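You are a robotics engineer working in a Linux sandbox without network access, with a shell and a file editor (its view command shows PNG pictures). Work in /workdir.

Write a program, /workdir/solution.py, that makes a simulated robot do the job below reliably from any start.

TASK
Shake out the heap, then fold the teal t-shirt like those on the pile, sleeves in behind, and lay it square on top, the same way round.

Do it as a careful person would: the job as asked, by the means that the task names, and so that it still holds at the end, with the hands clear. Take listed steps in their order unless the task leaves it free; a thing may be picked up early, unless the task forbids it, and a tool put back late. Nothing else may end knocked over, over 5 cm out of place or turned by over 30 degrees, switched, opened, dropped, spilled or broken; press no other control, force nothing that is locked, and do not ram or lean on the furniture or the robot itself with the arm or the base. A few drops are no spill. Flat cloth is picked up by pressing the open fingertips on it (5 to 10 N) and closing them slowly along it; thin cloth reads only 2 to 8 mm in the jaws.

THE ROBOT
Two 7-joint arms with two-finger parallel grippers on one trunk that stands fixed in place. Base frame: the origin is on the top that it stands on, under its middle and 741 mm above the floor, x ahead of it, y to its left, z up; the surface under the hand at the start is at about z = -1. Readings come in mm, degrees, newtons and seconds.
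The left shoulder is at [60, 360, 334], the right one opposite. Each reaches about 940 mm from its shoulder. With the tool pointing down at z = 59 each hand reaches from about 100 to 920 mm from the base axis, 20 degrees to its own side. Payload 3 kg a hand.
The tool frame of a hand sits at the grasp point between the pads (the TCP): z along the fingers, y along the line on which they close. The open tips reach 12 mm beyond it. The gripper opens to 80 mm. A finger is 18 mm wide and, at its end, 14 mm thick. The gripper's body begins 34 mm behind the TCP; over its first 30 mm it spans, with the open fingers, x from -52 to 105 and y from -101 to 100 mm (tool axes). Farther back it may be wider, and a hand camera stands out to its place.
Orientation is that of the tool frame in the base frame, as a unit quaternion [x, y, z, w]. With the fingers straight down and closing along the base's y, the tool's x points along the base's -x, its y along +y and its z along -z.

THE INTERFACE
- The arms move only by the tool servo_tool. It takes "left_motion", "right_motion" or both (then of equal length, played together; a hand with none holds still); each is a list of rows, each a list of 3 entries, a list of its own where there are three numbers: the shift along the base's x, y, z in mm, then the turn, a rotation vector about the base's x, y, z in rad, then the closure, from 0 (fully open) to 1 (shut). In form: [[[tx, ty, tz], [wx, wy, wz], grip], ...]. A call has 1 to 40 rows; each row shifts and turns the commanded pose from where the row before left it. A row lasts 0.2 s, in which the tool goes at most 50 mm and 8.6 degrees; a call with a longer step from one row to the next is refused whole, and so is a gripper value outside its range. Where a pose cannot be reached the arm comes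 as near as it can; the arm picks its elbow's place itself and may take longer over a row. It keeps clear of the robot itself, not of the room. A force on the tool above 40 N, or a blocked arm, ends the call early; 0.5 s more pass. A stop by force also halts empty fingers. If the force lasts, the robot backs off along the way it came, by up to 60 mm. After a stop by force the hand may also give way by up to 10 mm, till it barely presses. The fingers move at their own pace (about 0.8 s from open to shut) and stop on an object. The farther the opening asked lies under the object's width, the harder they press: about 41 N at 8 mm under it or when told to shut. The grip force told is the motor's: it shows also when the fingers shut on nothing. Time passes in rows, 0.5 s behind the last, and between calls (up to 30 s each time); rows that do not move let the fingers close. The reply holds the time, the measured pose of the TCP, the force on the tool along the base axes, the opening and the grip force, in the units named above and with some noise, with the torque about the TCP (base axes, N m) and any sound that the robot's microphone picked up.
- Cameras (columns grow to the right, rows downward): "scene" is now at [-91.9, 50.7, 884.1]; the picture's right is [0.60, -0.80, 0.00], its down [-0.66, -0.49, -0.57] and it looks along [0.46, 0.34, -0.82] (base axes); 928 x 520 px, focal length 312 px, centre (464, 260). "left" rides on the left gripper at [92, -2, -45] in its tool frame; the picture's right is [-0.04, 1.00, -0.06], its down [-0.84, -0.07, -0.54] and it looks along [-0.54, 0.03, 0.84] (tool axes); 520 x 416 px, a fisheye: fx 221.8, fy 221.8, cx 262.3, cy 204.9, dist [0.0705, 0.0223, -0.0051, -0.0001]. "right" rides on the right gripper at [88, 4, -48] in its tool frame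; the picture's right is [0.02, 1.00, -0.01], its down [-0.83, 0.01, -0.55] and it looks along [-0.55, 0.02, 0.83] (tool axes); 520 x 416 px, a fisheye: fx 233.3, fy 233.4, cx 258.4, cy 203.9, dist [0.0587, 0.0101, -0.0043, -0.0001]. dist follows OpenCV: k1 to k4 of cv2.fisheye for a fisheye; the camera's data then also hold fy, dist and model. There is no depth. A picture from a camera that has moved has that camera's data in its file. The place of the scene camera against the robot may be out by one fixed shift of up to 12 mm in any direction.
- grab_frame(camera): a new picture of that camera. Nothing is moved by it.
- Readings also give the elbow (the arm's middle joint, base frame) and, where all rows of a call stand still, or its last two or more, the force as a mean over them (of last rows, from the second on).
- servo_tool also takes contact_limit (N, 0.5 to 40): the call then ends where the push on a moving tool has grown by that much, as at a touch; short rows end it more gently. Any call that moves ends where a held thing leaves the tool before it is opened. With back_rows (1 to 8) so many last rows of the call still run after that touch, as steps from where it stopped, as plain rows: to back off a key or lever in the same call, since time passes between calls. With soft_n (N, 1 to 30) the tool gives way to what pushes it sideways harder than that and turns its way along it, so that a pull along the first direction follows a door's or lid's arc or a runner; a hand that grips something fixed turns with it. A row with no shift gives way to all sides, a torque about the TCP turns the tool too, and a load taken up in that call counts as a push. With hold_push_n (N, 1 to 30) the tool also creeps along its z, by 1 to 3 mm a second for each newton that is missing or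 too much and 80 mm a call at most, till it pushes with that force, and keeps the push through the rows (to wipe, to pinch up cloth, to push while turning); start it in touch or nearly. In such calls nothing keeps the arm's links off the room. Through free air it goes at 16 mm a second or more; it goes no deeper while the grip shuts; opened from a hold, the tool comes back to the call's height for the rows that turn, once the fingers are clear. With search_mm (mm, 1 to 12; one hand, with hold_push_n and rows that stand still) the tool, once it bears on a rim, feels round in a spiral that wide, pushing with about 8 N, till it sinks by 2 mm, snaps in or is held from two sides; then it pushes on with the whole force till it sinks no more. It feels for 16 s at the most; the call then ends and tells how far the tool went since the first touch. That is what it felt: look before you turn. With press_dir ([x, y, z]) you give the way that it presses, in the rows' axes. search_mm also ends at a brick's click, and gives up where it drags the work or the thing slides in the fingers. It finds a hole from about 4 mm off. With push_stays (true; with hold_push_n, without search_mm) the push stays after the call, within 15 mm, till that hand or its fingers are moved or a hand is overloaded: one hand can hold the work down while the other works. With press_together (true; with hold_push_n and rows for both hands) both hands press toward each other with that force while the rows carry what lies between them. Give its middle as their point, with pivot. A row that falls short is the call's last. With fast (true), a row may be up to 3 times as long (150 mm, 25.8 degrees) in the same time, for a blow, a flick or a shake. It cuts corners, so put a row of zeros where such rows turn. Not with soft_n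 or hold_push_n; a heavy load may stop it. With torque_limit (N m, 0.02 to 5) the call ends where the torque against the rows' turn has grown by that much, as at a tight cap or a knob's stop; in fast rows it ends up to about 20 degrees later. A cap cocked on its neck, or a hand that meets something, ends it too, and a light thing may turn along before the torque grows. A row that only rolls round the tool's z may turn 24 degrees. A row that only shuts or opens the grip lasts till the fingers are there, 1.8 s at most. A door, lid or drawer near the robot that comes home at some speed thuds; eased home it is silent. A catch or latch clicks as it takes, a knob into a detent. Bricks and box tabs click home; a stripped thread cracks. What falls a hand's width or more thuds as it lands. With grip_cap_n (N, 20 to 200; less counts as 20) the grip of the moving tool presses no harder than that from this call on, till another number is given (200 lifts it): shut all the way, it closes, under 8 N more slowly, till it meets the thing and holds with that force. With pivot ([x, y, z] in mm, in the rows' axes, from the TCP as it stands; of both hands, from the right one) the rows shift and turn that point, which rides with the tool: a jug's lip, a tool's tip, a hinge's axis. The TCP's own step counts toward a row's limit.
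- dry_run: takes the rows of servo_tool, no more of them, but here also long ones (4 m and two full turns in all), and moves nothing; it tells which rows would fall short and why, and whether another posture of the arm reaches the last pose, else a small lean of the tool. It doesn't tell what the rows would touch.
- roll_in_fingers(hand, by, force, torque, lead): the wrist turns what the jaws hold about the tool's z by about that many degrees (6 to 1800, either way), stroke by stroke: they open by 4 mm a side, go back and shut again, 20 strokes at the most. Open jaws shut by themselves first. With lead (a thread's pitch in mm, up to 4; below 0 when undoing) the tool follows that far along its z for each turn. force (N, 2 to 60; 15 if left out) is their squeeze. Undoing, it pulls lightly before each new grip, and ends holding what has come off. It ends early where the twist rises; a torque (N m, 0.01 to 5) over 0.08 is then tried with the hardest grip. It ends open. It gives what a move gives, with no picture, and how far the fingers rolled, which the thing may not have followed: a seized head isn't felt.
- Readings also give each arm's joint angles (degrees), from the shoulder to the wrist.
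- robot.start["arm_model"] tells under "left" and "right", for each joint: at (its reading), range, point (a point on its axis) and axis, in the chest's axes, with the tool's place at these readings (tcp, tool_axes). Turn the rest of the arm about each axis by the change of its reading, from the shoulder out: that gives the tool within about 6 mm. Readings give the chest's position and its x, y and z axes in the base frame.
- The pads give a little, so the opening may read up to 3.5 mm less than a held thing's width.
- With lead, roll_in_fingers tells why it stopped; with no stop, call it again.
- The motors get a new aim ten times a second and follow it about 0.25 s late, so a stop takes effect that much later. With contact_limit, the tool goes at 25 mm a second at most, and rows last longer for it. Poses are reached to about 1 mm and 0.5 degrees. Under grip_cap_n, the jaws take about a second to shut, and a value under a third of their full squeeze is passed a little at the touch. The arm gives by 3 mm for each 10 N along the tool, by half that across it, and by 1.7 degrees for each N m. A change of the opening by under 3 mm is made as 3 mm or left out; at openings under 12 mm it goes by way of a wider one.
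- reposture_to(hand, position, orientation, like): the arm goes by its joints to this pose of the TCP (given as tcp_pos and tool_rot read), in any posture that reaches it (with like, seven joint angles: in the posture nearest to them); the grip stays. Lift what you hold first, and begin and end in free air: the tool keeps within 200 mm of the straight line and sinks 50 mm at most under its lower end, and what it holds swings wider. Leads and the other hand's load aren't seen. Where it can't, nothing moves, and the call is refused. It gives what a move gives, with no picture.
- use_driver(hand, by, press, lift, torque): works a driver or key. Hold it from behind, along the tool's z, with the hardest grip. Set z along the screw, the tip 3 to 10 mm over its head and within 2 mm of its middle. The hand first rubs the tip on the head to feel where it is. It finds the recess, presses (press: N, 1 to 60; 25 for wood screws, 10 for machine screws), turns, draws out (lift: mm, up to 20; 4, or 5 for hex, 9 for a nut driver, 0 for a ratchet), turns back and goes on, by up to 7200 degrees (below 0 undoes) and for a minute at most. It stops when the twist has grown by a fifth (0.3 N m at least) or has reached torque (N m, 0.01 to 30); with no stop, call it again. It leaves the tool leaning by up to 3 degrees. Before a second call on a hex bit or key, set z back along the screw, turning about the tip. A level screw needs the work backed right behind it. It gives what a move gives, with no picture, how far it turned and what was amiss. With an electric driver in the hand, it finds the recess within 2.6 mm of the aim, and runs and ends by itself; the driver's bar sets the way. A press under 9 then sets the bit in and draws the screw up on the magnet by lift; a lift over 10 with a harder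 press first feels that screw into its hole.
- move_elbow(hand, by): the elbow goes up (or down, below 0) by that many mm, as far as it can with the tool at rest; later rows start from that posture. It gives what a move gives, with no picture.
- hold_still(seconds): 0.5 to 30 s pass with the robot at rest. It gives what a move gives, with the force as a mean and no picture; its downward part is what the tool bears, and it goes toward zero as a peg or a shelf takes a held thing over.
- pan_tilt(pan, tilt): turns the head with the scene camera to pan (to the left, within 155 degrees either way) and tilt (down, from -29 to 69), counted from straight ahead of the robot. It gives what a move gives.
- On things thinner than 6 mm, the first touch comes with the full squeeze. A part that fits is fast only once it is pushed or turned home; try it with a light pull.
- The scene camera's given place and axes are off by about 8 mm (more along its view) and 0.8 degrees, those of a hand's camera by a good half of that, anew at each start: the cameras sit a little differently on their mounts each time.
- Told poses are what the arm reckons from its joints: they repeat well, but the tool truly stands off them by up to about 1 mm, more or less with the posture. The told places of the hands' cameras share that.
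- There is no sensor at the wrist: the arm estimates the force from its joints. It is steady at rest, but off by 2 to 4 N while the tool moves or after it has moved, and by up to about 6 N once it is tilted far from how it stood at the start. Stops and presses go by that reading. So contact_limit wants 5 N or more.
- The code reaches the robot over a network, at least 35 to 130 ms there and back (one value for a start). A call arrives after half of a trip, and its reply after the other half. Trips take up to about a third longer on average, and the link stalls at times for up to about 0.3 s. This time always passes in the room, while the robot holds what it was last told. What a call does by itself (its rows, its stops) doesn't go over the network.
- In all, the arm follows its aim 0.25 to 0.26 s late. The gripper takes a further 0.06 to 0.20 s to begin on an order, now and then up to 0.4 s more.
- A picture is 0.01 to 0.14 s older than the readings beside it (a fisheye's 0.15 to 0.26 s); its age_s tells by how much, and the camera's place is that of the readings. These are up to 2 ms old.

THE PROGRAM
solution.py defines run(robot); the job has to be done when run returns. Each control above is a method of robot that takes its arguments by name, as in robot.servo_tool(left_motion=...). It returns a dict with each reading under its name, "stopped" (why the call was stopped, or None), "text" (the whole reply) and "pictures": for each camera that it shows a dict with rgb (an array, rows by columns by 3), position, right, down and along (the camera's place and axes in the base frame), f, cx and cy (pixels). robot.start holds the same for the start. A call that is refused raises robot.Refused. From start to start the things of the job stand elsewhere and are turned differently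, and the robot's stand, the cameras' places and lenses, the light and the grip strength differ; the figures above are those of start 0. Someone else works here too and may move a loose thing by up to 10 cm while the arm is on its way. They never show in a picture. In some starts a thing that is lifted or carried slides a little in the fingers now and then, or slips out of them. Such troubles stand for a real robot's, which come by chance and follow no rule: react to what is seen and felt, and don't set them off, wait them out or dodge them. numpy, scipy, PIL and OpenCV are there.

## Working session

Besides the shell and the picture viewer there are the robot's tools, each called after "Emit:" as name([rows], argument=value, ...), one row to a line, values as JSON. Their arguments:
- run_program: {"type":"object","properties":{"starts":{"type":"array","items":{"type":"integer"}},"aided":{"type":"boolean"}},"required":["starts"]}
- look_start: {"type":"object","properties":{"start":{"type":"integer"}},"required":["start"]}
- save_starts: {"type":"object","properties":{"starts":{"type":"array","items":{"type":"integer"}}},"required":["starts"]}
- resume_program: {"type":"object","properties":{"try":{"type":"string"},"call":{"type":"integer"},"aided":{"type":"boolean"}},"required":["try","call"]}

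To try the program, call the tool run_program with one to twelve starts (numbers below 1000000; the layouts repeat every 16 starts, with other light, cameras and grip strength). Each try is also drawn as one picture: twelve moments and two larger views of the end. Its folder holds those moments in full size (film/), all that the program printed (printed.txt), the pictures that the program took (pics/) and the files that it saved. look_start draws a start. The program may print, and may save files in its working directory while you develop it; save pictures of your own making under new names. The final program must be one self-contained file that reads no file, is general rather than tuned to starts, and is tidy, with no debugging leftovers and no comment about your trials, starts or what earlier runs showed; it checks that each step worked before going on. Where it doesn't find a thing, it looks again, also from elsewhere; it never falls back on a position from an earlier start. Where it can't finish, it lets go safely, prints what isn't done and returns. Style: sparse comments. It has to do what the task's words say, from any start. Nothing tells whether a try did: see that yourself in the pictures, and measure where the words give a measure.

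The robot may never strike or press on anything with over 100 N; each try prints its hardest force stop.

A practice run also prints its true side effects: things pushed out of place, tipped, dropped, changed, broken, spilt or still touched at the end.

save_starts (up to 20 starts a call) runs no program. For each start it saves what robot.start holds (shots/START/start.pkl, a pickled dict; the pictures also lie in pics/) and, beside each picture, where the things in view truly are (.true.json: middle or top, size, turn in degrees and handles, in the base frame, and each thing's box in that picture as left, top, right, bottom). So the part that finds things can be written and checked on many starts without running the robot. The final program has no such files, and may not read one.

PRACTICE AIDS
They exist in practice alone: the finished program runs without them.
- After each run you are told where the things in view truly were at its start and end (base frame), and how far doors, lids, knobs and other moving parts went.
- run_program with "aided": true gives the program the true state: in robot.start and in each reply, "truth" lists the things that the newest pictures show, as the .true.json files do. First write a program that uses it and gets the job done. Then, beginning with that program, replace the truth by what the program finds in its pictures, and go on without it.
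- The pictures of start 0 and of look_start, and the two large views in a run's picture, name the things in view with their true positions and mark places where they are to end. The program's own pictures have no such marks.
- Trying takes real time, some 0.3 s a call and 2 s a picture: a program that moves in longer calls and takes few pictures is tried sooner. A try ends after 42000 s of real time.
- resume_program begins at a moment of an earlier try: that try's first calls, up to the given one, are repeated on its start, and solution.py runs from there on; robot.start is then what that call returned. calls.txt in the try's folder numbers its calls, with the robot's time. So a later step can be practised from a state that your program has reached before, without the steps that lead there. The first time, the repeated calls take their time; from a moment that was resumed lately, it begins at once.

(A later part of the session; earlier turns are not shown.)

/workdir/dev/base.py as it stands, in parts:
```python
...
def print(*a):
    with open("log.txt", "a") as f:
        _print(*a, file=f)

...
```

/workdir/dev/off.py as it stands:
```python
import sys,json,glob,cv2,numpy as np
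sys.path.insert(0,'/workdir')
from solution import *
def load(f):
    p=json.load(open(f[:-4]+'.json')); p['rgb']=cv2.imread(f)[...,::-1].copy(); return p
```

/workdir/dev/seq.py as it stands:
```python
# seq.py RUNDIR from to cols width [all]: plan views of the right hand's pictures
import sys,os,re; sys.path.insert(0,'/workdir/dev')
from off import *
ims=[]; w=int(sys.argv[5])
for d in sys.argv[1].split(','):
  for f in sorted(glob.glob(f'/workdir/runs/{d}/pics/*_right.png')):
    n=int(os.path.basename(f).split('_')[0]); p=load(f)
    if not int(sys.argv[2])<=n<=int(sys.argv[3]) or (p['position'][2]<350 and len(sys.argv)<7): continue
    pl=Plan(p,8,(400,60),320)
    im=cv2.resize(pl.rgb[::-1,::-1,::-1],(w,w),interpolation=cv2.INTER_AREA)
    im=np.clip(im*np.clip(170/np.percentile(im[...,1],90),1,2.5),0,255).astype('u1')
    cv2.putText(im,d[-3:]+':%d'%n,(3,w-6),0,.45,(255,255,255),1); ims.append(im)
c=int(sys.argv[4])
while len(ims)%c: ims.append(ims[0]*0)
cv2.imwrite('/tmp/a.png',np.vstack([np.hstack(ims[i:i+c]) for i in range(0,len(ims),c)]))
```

```bash
cd /workdir && grep -m14 -E 'pinch<take_corners|draw_taut|hang<|^corners' runs/088_start187/log.txt | sed -E 's/q\[[^]]*\]//g' | cut -c1-250; echo; grep -m8 -E 'pinch<take_corners|draw_taut|shake_out<|^corners' runs/094_start201/log.txt | sed -E 's/q\[[^]]*\]//g' | cut -c1-350; python3 - <<'E'
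import glob,re,numpy as np
for d in sorted(glob.glob('/workdir/runs/08[28]*')+glob.glob('/workdir/runs/094*')):
    L=open(d+'/log.txt').read().splitlines(); out=[]
    for l in L:
        if '.draw_taut<' in l:
            f=[eval(x) for x in re.findall(r' f(\[[^\]]*\])',l)]; p=[eval(x) for x in re.findall(r' [lr](\[[^\]]*\])',l)]; g=re.findall(r' g([\d.]+)',l)
            out.append('%d:%d,%d(%s,%s)'%(np.hypot(*(np.subtract(*p)[:2]))/2,f[0][1],f[1][1],g[0],g[1]))
        elif out and l.startswith('  .'): break
    print(d[-3:],' '.join(out))
E
python3 dev/seq.py 096_start1001 20 75 4 420
```

```text
corners [264.8, 544.8] [412.7, 399.4]
  .pinch<take_corners t=64/168 r[413, 400, 10] g3.1 f[1, 2, -1]  
  .pinch<take_corners t=78/478 l[265, 544, 10] g6.6 f[0, -2, 2]  
  .hang<shake_out t=84/583 l[377, 264, 421] g6.3 f[-1, 0, -3]  r[403, -15, 421] g2.8 f[-2, 4, 0]  
  .draw_taut<hang t=87/645 l[371, 322, 421] g6.3 f[1, -1, -1]  r[410, -74, 421] g2.8 f[1, 3, 1]  STOP stopped in row 14 (left hand): the force on the tool changed by as much as was asked; the 
  .draw_taut<hang t=88/659 l[373, 308, 421] g5.9 f[0, 0, -1]  r[409, -57, 422] g2.8 f[0, 0, 1]  
  .draw_taut<hang t=89/691 l[371, 328, 421] g0.0 f[0, 1, -1]  r[410, -76, 422] g2.8 f[-1, 0, 1]  STOP stopped in row 6 (right hand): the force on the tool changed by as much as was asked; the 
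    half = self.draw_taut(height) if spread else self.span()
  File "solution.py", line 673, in draw_taut
corners [384.8, 249.5] [379.5, 23.1]
  .pinch<take_corners t=114/924 r[380, 24, 12] g29.0 f[0, 2, 5]  STOP stopped in row 9 (right hand): the held thing left the tool; the commanded pose is now the
  .pinch<take_corners t=116/976 r[380, 24, 11] g6.6 f[0, 0, 14]  
  .pinch<take_corners t=125/1187 l[384, 249, 7] g1.0 f[0, -1, 1]  
  .hang<shake_out t=129/1270 l[376, 264, 422] g0.7 f[2, -1, -2]  r[404, -15, 422] g4.9 f[-1, 5, 1]  

corners [408.9, 327.7] [461.3, 131.3]
  .pinch<take_corners t=57/98 r[462, 132, 17] g3.1 f[-2, -1, 1]  
  .pinch<take_corners t=66/220 l[410, 328, 18] g3.6 f[0, 0, 3]  
  .shake_out<spread t=70/309 l[399, 182, 430] g3.6 f[0, 0, -1]  r[382, -98, 431] g2.9 f[0, 0, -2]  
  .draw_taut<shake_out t=76/385 l[403, 249, 430] g3.6 f[0, -4, -1]  r[377, -164, 431] g2.9 f[-1, 2, 0]  STOP stopped in row 15 (right hand): the force on the tool changed by as much as was asked; the
  .draw_taut<shake_out t=77/394 l[402, 232, 431] g3.6 f[0, -2, -1]  r[378, -150, 431] g2.9 f[0, -2, 0]  
  .draw_taut<shake_out t=79/411 l[403, 247, 431] g3.6 f[0, -3, 0]  r[378, -164, 432] g2.9 f[-1, 2, -2]  STOP stopped in row 5 (right hand): the force on the tool changed by as much as was asked; the 
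  .shake_out<spread t=81/439 l[402, 240, 431] g3.6 f[-1, -1, 0]  r[379, -158, 431] g2.9 f[-1, 0, 0]  
147 211:-2,3(5.9,2.0) 195:-1,1(4.7,2.0) 212:-6,5(4.7,2.0)
148 211:-3,5(6.2,2.7) 195:0,1(6.2,2.7) 212:-5,5(6.2,2.7)
149 202:-4,2(5.0,3.4) 187:0,0(4.9,3.2) 205:-4,3(5.0,3.4)
150 204:-2,2(7.0,3.1) 188:0,-1(6.7,3.1) 205:-4,3(7.0,3.1)
152 211:1,-2(3.0,3.3) 195:0,-1(3.0,3.3) 229:-1,1(3.0,3.3) 213:1,-2(3.0,3.3) 227:-1,-1(3.0,3.3)
153 215:-2,3(4.5,2.4) 199:0,0(4.5,2.4) 219:-5,5(4.5,2.8)
154 214:-3,3(3.1,3.9) 199:0,0(3.1,3.5) 213:-2,2(3.1,3.5)
155 216:-2,4(4.6,2.4) 202:0,-1(4.6,2.4) 214:-2,3(4.6,2.4)
156 207:-4,4(4.8,3.4) 193:0,0(4.8,3.1) 205:-4,4(4.8,3.4)
157 166:1,1(6.7,3.1) 150:0,0(6.7,3.1) 200:-3,3(6.8,3.1) 185:-1,0(6.7,3.1) 198:-4,3(6.8,3.1)
158 204:-4,4(5.0,3.4) 188:-2,0(5.0,3.2) 203:-5,4(5.0,3.2)
159 207:-5,4(6.2,3.0) 193:-3,0(5.9,2.9) 207:-5,4(6.2,3.0)
176 215:-6,3(5.2,2.7) 200:-1,0(5.1,2.5) 213:-5,6(5.2,2.7)
177 202:-4,4(5.0,2.9) 187:0,-2(5.0,2.9) 193:-1,1(5.0,2.9) 177:1,-2(5.0,2.9) 188:0,1(5.0,2.9)
178 198:-3,3(5.2,4.4) 182:2,0(5.2,4.1) 191:-1,0(5.2,4.1)
179 199:-3,3(4.7,2.8) 184:0,0(4.7,2.8) 206:-3,4(4.7,3.1)
180 206:-3,4(3.6,3.0) 191:-1,0(3.6,3.0) 204:-4,3(3.6,3.0)
181 220:-4,4(3.2,3.0) 204:-2,1(3.2,2.9) 223:-5,5(3.2,3.0)
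182 204:-6,4(5.8,3.1) 188:-2,1(5.8,3.1) 205:-5,5(5.8,3.1)
183 209:-5,5(6.5,2.5) 193:1,3(6.2,2.5) 203:-3,2(6.2,2.5)
184 209:-4,3(3.5,3.5) 194:-1,0(3.5,3.5) 210:-4,4(3.5,3.5)
185 206:-2,2(7.2,2.9) 191:0,1(6.8,2.9) 211:-4,4(7.2,2.9)
186 200:-3,2(6.2,2.7) 185:1,-2(6.2,2.7) 193:-2,-1(6.2,2.7)
187 198:-1,3(6.3,2.8) 183:0,0(5.9,2.8) 202:1,0(0.0,2.8)
199 199:-4,4(4.2,2.1)
200 208:0,1(3.0,3.0) 192:1,-1(3.0,2.7) 210:-2,1(3.0,3.0)
201 206:-4,2(3.6,2.9) 191:-2,-2(3.6,2.9) 205:-3,2(3.6,2.9)
202 147:-1,0(3.1,2.5) 131:1,1(3.1,2.5) 198:-2,0(3.1,2.5) 182:1,1(3.1,2.5) 186:0,1(3.1,2.5) 170:0,-1(3.1,2.5) 207:-2,2(3.1,2.7) 192:-1,1(3.1,2.5) 211:-3,2(3.1,2.7)
203 202:-2,3(6.5,2.5) 186:2,0(6.3,2.5) 206:-1,4(6.5,2.5)
204 209:-4,3(4.9,3.0) 194:0,1(4.9,2.9) 206:-4,2(4.9,3.0)
205 210:-5,5(7.3,2.5) 194:-3,2(6.7,2.5) 211:-6,6(7.3,2.5)
206 184:0,2(4.6,3.3) 168:-1,-2(4.6,3.3) 187:-1,0(4.6,3.3)
207 232:-2,3(3.3,4.6) 216:0,0(3.3,4.4) 232:-3,4(3.3,4.6)
208 202:-3,3(6.3,3.0) 186:1,0(6.3,2.6) 197:-2,2(6.3,3.0)
209 170:-1,-1(6.2,2.6) 153:-1,-1(6.2,2.6) 203:-5,4(6.6,2.8) 187:-2,-2(6.2,2.6) 201:-3,2(6.5,2.8)
210 204:-2,3(7.8,3.0) 189:0,0(7.3,3.0) 203:-2,3(7.6,3.0)
```

View /tmp/a.png

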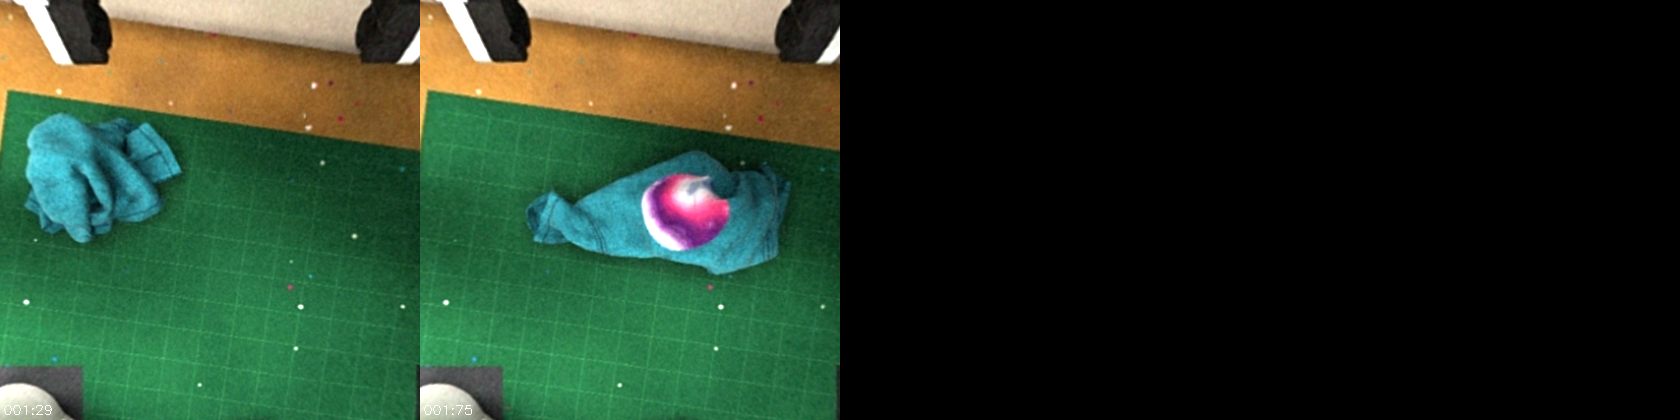

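```bash
cd /workdir && wc -l src/*.py solution.py && cat src/a_vision.py
```

```text
   283 src/a_vision.py
   134 src/b_arms.py
   724 src/c_job.py
  1104 solution.py
  2245 total
"""Shake out a teal t-shirt, fold it like those on the pile and lay it on top."""
import re
from contextlib import suppress
from itertools import permutations, product

import cv2
import numpy as np
from scipy import ndimage
from scipy.spatial.transform import Rotation as Rot
import sys; sys.path.insert(0, "/workdir/dev"); import dbg  # DBG
def note(*a): open("log.txt", "a").write(" ".join(str(np.round(x, 1).tolist()) if isinstance(x, (np.ndarray, float, np.floating)) else str(x) for x in a) + "\n")  # DBG

HANDS = ("left", "right")
SHOULDER = {"left": np.array([60.0, 360.0]), "right": np.array([60.0, -360.0])}
RES = 1.5  # mm to a pixel in plan views
PRINT = 120.0  # diameter of the print on the chest


class Setback(Exception):
    """A step did not work out and may be tried again."""


class Rumpled(Setback):
    """The shirt has to be spread out anew."""


def unit(degrees):
    return np.array([np.cos(np.radians(degrees)), np.sin(np.radians(degrees))])


def heading(v):
    return np.degrees(np.arctan2(v[..., 1], v[..., 0]))


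def wrap(degrees, period=360):
    return (degrees + period / 2) % period - period / 2


def length(v):
    return np.linalg.norm(v, axis=-1)


class Frame:
    """Plane coordinates: along a heading, and to the left of it."""

    def __init__(self, origin, angle):
        self.origin, self.angle = np.array(origin, float), float(angle)
        self.axes = np.array([unit(angle), unit(angle + 90)])

    def world(self, along, across):
        return self.origin + np.stack([along, across], -1) @ self.axes

    def local(self, xy):
        return (xy - self.origin) @ self.axes.T


# ---------------------------------------------------------------- seeing

def project(pic, points):
    d = points - np.array(pic["position"])
    x, y, z = (d @ np.array(pic[k]) for k in ("right", "down", "along"))
    r = np.hypot(x, y) + 1e-9
    t = np.arctan2(r, z)
    if pic.get("model") == "fisheye":
        off = t * (1 + sum(k * t ** (2 * i + 2) for i, k in enumerate(pic["dist"])))
    else:
        off = np.tan(t)
    off = np.where(t < 1.15, off, 20) / r
    return pic["cx"] + pic["f"] * off * x, pic["cy"] + pic.get("fy", pic["f"]) * off * y


def tints(rgb):
    """How strongly green to blue the pixels are, how blue, and which are pink."""
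    r, g, b = cv2.GaussianBlur(rgb.astype(np.float32), (0, 0), 1).transpose(2, 0, 1)
    top = np.maximum(g, b)
    hue = (b - g) / np.maximum(top - r, 4)
    cool = (top - r) / (top + 4) * ((hue > -1.6) & (hue < 0.6))
    return cool, hue, (r > 1.25 * g + 8) & (b > 1.12 * g + 6)


def teal_band(rgb):
    """The shirt is the bluer of the picture's two cool colours; the other is the mat."""
    cool, hue, _ = tints(rgb)
    keep = ndimage.binary_erosion(cool > 0.24, iterations=3) & (rgb[..., 1] > 25)
    if keep.sum() < 500:
        raise Setback("the camera shows neither mat nor shirt")
    order = np.argsort(hue[keep])
    hue, cool = hue[keep][order], cool[keep][order]
    n = np.arange(1, len(hue))
    k = np.argmax(np.cumsum(hue - hue.mean())[:-1] ** 2 / (n * (len(hue) - n))) + 1
    mat, shirt = np.median(hue[:k]), np.median(hue[k:])
    return mat + max(0.58 * (shirt - mat), 0.09), shirt + 0.3, 0.5 * np.median(cool[k:])


def disc(mm):
    n = 2 * int(mm / RES / 2) + 1
    return cv2.getStructuringElement(cv2.MORPH_ELLIPSE, (n, n))


def opened(mask, mm):
    return cv2.morphologyEx(mask.astype(np.uint8), cv2.MORPH_OPEN, disc(mm)) > 0


def closed(mask, mm):
    return cv2.morphologyEx(mask.astype(np.uint8), cv2.MORPH_CLOSE, disc(mm)) > 0


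def blobs(mask, least):
    """Connected parts of at least that many square mm, the largest first."""
    labels, _ = ndimage.label(mask)
    areas = np.bincount(labels.ravel())[1:] * RES ** 2
    return [labels == i + 1 for i in np.argsort(-areas) if areas[i] >= least]


class Plan:
    """A picture laid out on a level plane, with the cloth marked."""

    def __init__(self, pic, z, centre, half):
        steps = np.arange(-half, half, RES)
        self.xy = np.stack(np.meshgrid(steps + centre[0], steps + centre[1], indexing="ij"), -1)
        u, v = project(pic, np.dstack([self.xy, np.full(self.xy.shape[:2], z)]))
        rgb = np.ascontiguousarray(pic["rgb"])
        self.rgb = cv2.remap(rgb, u.astype(np.float32), v.astype(np.float32), cv2.INTER_CUBIC)
        cool, hue, pink = tints(self.rgb)
        low, high, strong = teal_band(rgb)
        self.mat = (cool > 0.15) & (hue <= low)
        self.teal = opened((cool > strong) & (hue > low) & (hue < high), 4)
        self.pink = opened(pink, 10)
        cloth = np.any([self.pink] + blobs(self.teal, 300), 0)
        for patch in blobs(self.pink, 800):
            around = ndimage.distance_transform_edt(~patch) * RES < 60
            cloth |= closed(cloth, 100) & around & ~self.mat
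        parts = blobs(ndimage.binary_fill_holes(closed(cloth, 7)), 6000)
        self.cloths = [p for p in parts if self.teal[p].mean() > 0.35]

    def outline(self, mask):
        """The blob's edge, anticlockwise, with a point at each mm."""
        rings, _ = cv2.findContours(mask.astype(np.uint8), cv2.RETR_EXTERNAL, cv2.CHAIN_APPROX_NONE)
        ring = max(rings, key=len)[:, 0]
        points = ndimage.gaussian_filter1d(self.xy[ring[:, 1], ring[:, 0]], 1.2, axis=0, mode="wrap")
        if cv2.contourArea(points.astype(np.float32), True) < 0:
            points = points[::-1]
        run = np.r_[0, np.cumsum(length(np.diff(points, axis=0)))]
        return np.stack([np.interp(np.arange(run[-1]), run, c) for c in points.T], -1)

    def sewn(self, outline):
        """Where a dark line of stitches runs beside the edge, as along the hem and the cuffs."""
        edge = ndimage.gaussian_filter1d(outline, 6, axis=0, mode="wrap")
        inward = unit(heading(np.roll(edge, -8, 0) - np.roll(edge, 8, 0)) + 90).T
        points = (np.array([edge + d * inward for d in range(5, 25)]) - self.xy[0, 0]) / RES
        strip = ndimage.map_coordinates(np.log(self.rgb[..., 1:].mean(2) + 5), points.transpose(2, 0, 1), order=1)
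        strip = ndimage.gaussian_filter1d(strip, 6, mode="wrap")
        return np.max(np.minimum(strip[:-10], strip[10:]) - strip[5:-5], 0) > 0.035


def turning(outline, span):
    ahead, behind = np.roll(outline, -span, 0) - outline, outline - np.roll(outline, span, 0)
    return wrap(heading(ahead) - heading(behind)), heading(ahead - behind)


def corners(outline):
    """Convex corners as (place, inward heading, sharpness): cut corners are sharp, folds round."""
    near, _ = turning(outline, 9)
    wide, inward = turning(outline, 22)
    sharp = np.minimum(np.minimum(near - 0.5 * np.maximum(wide - near - 8, 0), wide - 15), 55)
    both = near + wide
    peaks = (both == ndimage.maximum_filter1d(both, 35, mode="wrap")) & (wide > 28)
    return [(outline[i], inward[i], sharp[i]) for i in np.flatnonzero(peaks)]


def count_in(pairs, pair):
    return sum(all(length(np.array(old) - c).min() < 90 for c in pair) for old in pairs)


def depth_in(outline, points):
    """How far the points lie inside the outline."""
    shape = outline.astype(np.float32)
    return np.array([cv2.pointPolygonTest(shape, tuple(map(float, p)), True) for p in points])


def straight_edge(points, facing, spread):
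    """The outward heading and the offset of the line that most points lie on."""
    best = (0, facing, 0.0)
    for angle in np.arange(facing - spread, facing + spread + 0.1, 1.0):
        d = np.sort(points @ unit(angle))
        count = np.searchsorted(d, d + 7) - np.arange(len(d))
        if count.max() > best[0]:
            best = (count.max(), angle, d[count.argmax()] + 3.5)
    on = points[np.abs(points @ unit(best[1]) - best[2]) < 6]
    normal = np.linalg.svd(on - on.mean(0), full_matrices=False)[2][1]
    angle = facing + wrap(heading(normal) - facing, 180)
    return angle, on.mean(0) @ unit(angle)


def find_mat(plan, least=100000):
    mats = blobs(closed(opened(plan.mat | plan.teal, 10), 20), least)
    return plan.outline(mats[0]) if mats else None


def find_hem(outline, sewn):
    """A long, straight, sewn edge with the body behind it: its corners, anticlockwise, or None."""
    found, best = None, 0
    k = np.linspace(0, 1, 20)
    for a, b in permutations([c[0] for c in corners(outline) if c[2] > 8], 2):
        width, frame = length(b - a), Frame(a, heading(b - a))
        along, deep = frame.local(outline).T
        if not 240 < width < 360 or deep.max() < 230:
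            continue
        rim = np.vstack([frame.world(width * k, 0 * k), frame.world(8 * k, 155 * k),
                         frame.world(width - 8 * k, 155 * k)])
        off = np.abs(depth_in(outline, rim))
        square = np.mean(off < 30) - off.mean() / 400 - abs(width - 315) / 600
        seam = np.mean(sewn[(along >= 0) & (along <= width) & (np.abs(deep) < 30)])
        sides = [along[(np.abs(along - end) < 30) & (np.abs(deep - 22) < 12)] for end in (0, width)]
        edges = [deep[(np.abs(along - end) < 16) & (np.abs(deep) < 30)] for end in (26, width - 26)]
        if square > max(best, 0.86) and seam > 0.5 and all(map(len, sides + edges)):
            found, best = [frame.world(np.median(s), np.median(e)) for s, e in zip(sides, edges)], square
        elif square > best and seam > 0.7 and np.mean(off[:20] < 18) > 0.8 and deep.max() > 258:
            found, best = [a, b], min(square, 0.86)
    return found


def find_neck(local):
    """The middle of the collar ahead, and whether it lies flat: two points with a notch between."""
    along, across = local.T
    points = np.array([local[np.argmax(np.where(np.abs(across - 52 * s) < 40, along, -np.inf))] for s in (1, -1)])
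    tip, middle = points[:, 0].min(), points[:, 1].mean()
    notch, collar = (along[(along > tip - 60) & (np.abs(across - middle) < half)] for half in (12, 62))
    if not len(notch):
        raise Rumpled("the collar was not seen")
    skew, apart = np.abs(points[0] - points[1])
    return np.array([collar.mean(), middle]), skew < 20 and 62 < apart < 118 and notch.mean() < tip - 2


def box_of(outline, angle):
    """A frame at the middle of a folded shirt, its collar ahead, with its length and width."""
    middle = outline.mean(0)
    edges = []
    for turn in (90, 180, 270):
        facing = angle + turn
        side = outline[(outline - middle) @ unit(facing) > 30]
        edges.append(straight_edge(side, facing, 15)[0] - turn)
    frame = Frame(middle, np.mean(edges))
    along, across = frame.local(outline).T
    left, right = (np.median(across[(np.abs(along) < 60) & (across * s > 0)]) for s in (1, -1))
    fold = np.median(along[(np.abs(across) < 55) & (along < 0)])
    collar = np.mean(along[(np.abs(across) < 62) & (along > 0)])
    return Frame(frame.world((fold + collar) / 2, (left + right) / 2), frame.angle), collar - fold, left - right


def find_pile(plan):
    """The square teal thing with a whole print; the collar is at the end away from the print."""
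    for mask in plan.cloths:
        outline = plan.outline(mask)
        middle, sides, angle = cv2.minAreaRect(outline.astype(np.float32))
        if not 130 < min(sides) <= max(sides) < 300 or mask.sum() * RES ** 2 < 0.82 * np.prod(sides):
            continue
        if (plan.pink & mask).sum() * RES ** 2 < 1500:
            continue
        away = heading(middle - plan.xy[opened(mask & ~plan.teal, 20)].mean(0))
        angle += 90 * (sides[1] > sides[0])
        return box_of(outline, away + wrap(angle - away, 180))
    return None


def find_print(plan):
    """The middle of the round print that shows the most of itself, and how much that is."""
    art = opened(np.any(plan.cloths, 0) & ~plan.teal, 12).astype(np.float32)
    inner, outer = (cv2.filter2D(art - plan.teal, -1, disc(d).astype(np.float32)) for d in (PRINT, PRINT + 24))
    middle = plan.xy.reshape(-1, 2)[np.argmax(2 * inner - outer)]
    return middle, art[length(plan.xy - middle) < PRINT / 2].mean()


def level_of(pics, xy, heights):
    """The height at which two pictures agree best about the points."""
    greys = [pic["rgb"].astype(np.float32).mean(2) for pic in pics]
    details = [np.tanh(cv2.GaussianBlur(g, (0, 0), 1) - cv2.GaussianBlur(g, (0, 0), 3)) for g in greys]

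    def agreement(z):
        points = np.c_[xy, np.full(len(xy), z)]
        return np.corrcoef([ndimage.map_coordinates(detail, project(pic, points)[::-1], order=1)
                            for detail, pic in zip(details, pics)])[0, 1]
    return max(heights, key=agreement)
```

```bash
cd /workdir && cat src/b_arms.py
```

```text
# ---------------------------------------------------------------- moving

# Outermost points of gripper, camera and wrist, in the tool frame.
HULL = np.array([(x, y, z) for x in (-30, 30) for y in (-102, 102) for z in (-34, -95)]
                + [(105, y, -55) for y in (-25, 25)] + [(-52, 0, -40), (0, -40, 12), (0, 40, 12)]
                + [(*(48 * unit(a)), -270) for a in range(0, 360, 45)], float)


def spin(degrees):
    return Rot.from_euler("z", degrees, degrees=True)


def tilt(degrees, toward):
    """The turn that swings downward fingers toward a heading."""
    return Rot.from_rotvec(np.r_[unit(toward - 90), 0] * np.radians(degrees))


def tool(yaw, pitch=0.0):
    """Fingers down with the camera behind the heading yaw; pitch lifts the camera."""
    return tilt(pitch, yaw + 180) * spin(yaw) * Rot.from_quat([0, 1, 0, 0])


def other(hand):
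    return "right" if hand == "left" else "left"


def bearing(hand, xy):
    return heading(np.asarray(xy[:2]) - SHOULDER[hand])


def stretch(hand, pose):
    """How far the wrist is from the shoulder."""
    x, y, z = pose[1].inv().apply(np.r_[SHOULDER[hand], 334] - pose[0])
    return np.hypot(np.hypot(x, y) - 88, z + 210)


def least_lean(hand, xy, z):
    """How far the fingers must point back at their own base for the elbow to reach."""
    leans = np.arange(-45.0, 75.0)
    c, s = unit(leans)
    out = length(xy - SHOULDER[hand]) + 210 * s - 88 * c
    tight = leans[np.hypot(np.maximum(out, 0), z + 210 * c + 88 * s - 334) < 240]
    return tight.max() + 1 if len(tight) else -45.0


class Arms:
    """Moves the hands through poses (position, rotation, finger gap or None)."""

    def __init__(self, robot):
        self.robot, self.state = robot, robot.start
        self.asked = {h: robot.start[h + "_finger_gap"] for h in HANDS}

    def place(self, hand):
        return np.array(self.state[hand + "_tcp_pos"], float)

    def turn(self, hand):
        return Rot.from_quat(self.state[hand + "_tool_rot"])

    def gap(self, hand):
        return self.state[hand + "_finger_gap"]

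    def holds(self, hand):
        return self.asked[hand] == 0 and 0.15 < self.gap(hand) < 35

    def shifted(self, hand, by=(0, 0, 0), gap=None):
        return self.place(hand) + by, self.turn(hand), gap

    def picture(self, camera):
        self.state = self.robot.hold_still(seconds=0.5)
        reply = self.robot.grab_frame(camera=camera)
        dbg.truth(reply)  # DBG
        return reply["pictures"][camera]

    def in_rows(self, ways, step):
        """One pose a row for each hand, in step with each other."""
        last = {h: (self.place(h), self.turn(h), self.asked[h]) for h in ways}
        rows = []
        for poses in zip(*ways.values()):
            legs = {h: (p - last[h][0], (r * last[h][1].inv()).as_rotvec(), last[h][2] if g is None else g)
                    for h, (p, r, g) in zip(ways, poses)}
            n = max(int(max(length(d) / step, length(w) / 0.14)) + 1 for d, w, _ in legs.values())
            for _ in range(n):
                last = {h: (last[h][0] + d / n, Rot.from_rotvec(w / n) * last[h][1], g)
                        for h, (d, w, g) in legs.items()}
                rows.append(last)
        return rows

    def go(self, ways, step=45.0, **options):
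        """Returns whether a touch ended the move; raises where it was cut short otherwise."""
        carrying = [h for h, way in ways.items() if self.holds(h) and not any(g for _, _, g in way)]
        rows = self.in_rows(ways, step)
        while rows:
            batch, motion = rows[:40], {}
            for h in ways:
                poses = [self.shifted(h)] + [row[h] for row in batch]
                motion[h + "_motion"] = [
                    [(b[0] - a[0]).tolist(), (b[1] * a[1].inv()).as_rotvec().tolist(),
                     float(np.clip(1 - b[2] / 80, 0, 1))] for a, b in zip(poses, poses[1:])]
            self.state = self.robot.servo_tool(**motion, **options)
            stopped = self.state["stopped"]
            number = re.search(r"row (\d+)", stopped or "")
            done = int(np.clip(int(number[1]), 1, len(batch))) if number else len(batch)
            self.asked.update({h: batch[done - 1][h][2] for h in ways})
            dbg.moved(self, ways, stopped); dbg.inject(self)  # DBG
            if not all(self.holds(h) for h in carrying):
                raise Setback("the cloth slipped out of the fingers")
            if stopped and "left the tool" not in stopped:
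                if "contact_limit" in options and "blocked" not in stopped:
                    return True
                raise Setback(stopped)
            if not stopped and any(length(self.place(h) - batch[-1][h][0]) > 14 for h in ways):
                note(self.state["text"][:300])  # DBG
                raise Setback("an arm fell short of its pose")
            rest = rows[done:] or (rows[-1:] if stopped else [])
            rows = self.in_rows({h: [row[h] for row in rest] for h in ways}, step + 1)
        return False

    def straighten(self, hand, twist=20):
        """Brings a drifted elbow back over the line from the shoulder to the hand."""
        joints = self.state[hand + "_joint angles"]
        if abs(joints[2]) < twist and abs(joints[4]) < twist + 30:
            return
        sign = -1 if hand == "left" else 1
        out = bearing(hand, self.place(hand))
        yaw = heading(-self.turn(hand).apply([1, 0, 0]))
        like = [sign * out, 0, 0, joints[3], 0, 55, sign * wrap(out - yaw)]
        try:
            self.state = self.robot.reposture_to(hand=hand, position=self.place(hand).tolist(), like=like,
                                                 orientation=self.turn(hand).as_quat().tolist())
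        except self.robot.Refused:
            pass
        note("straighten", hand, joints, self.state[hand + "_joint angles"])  # DBG
```

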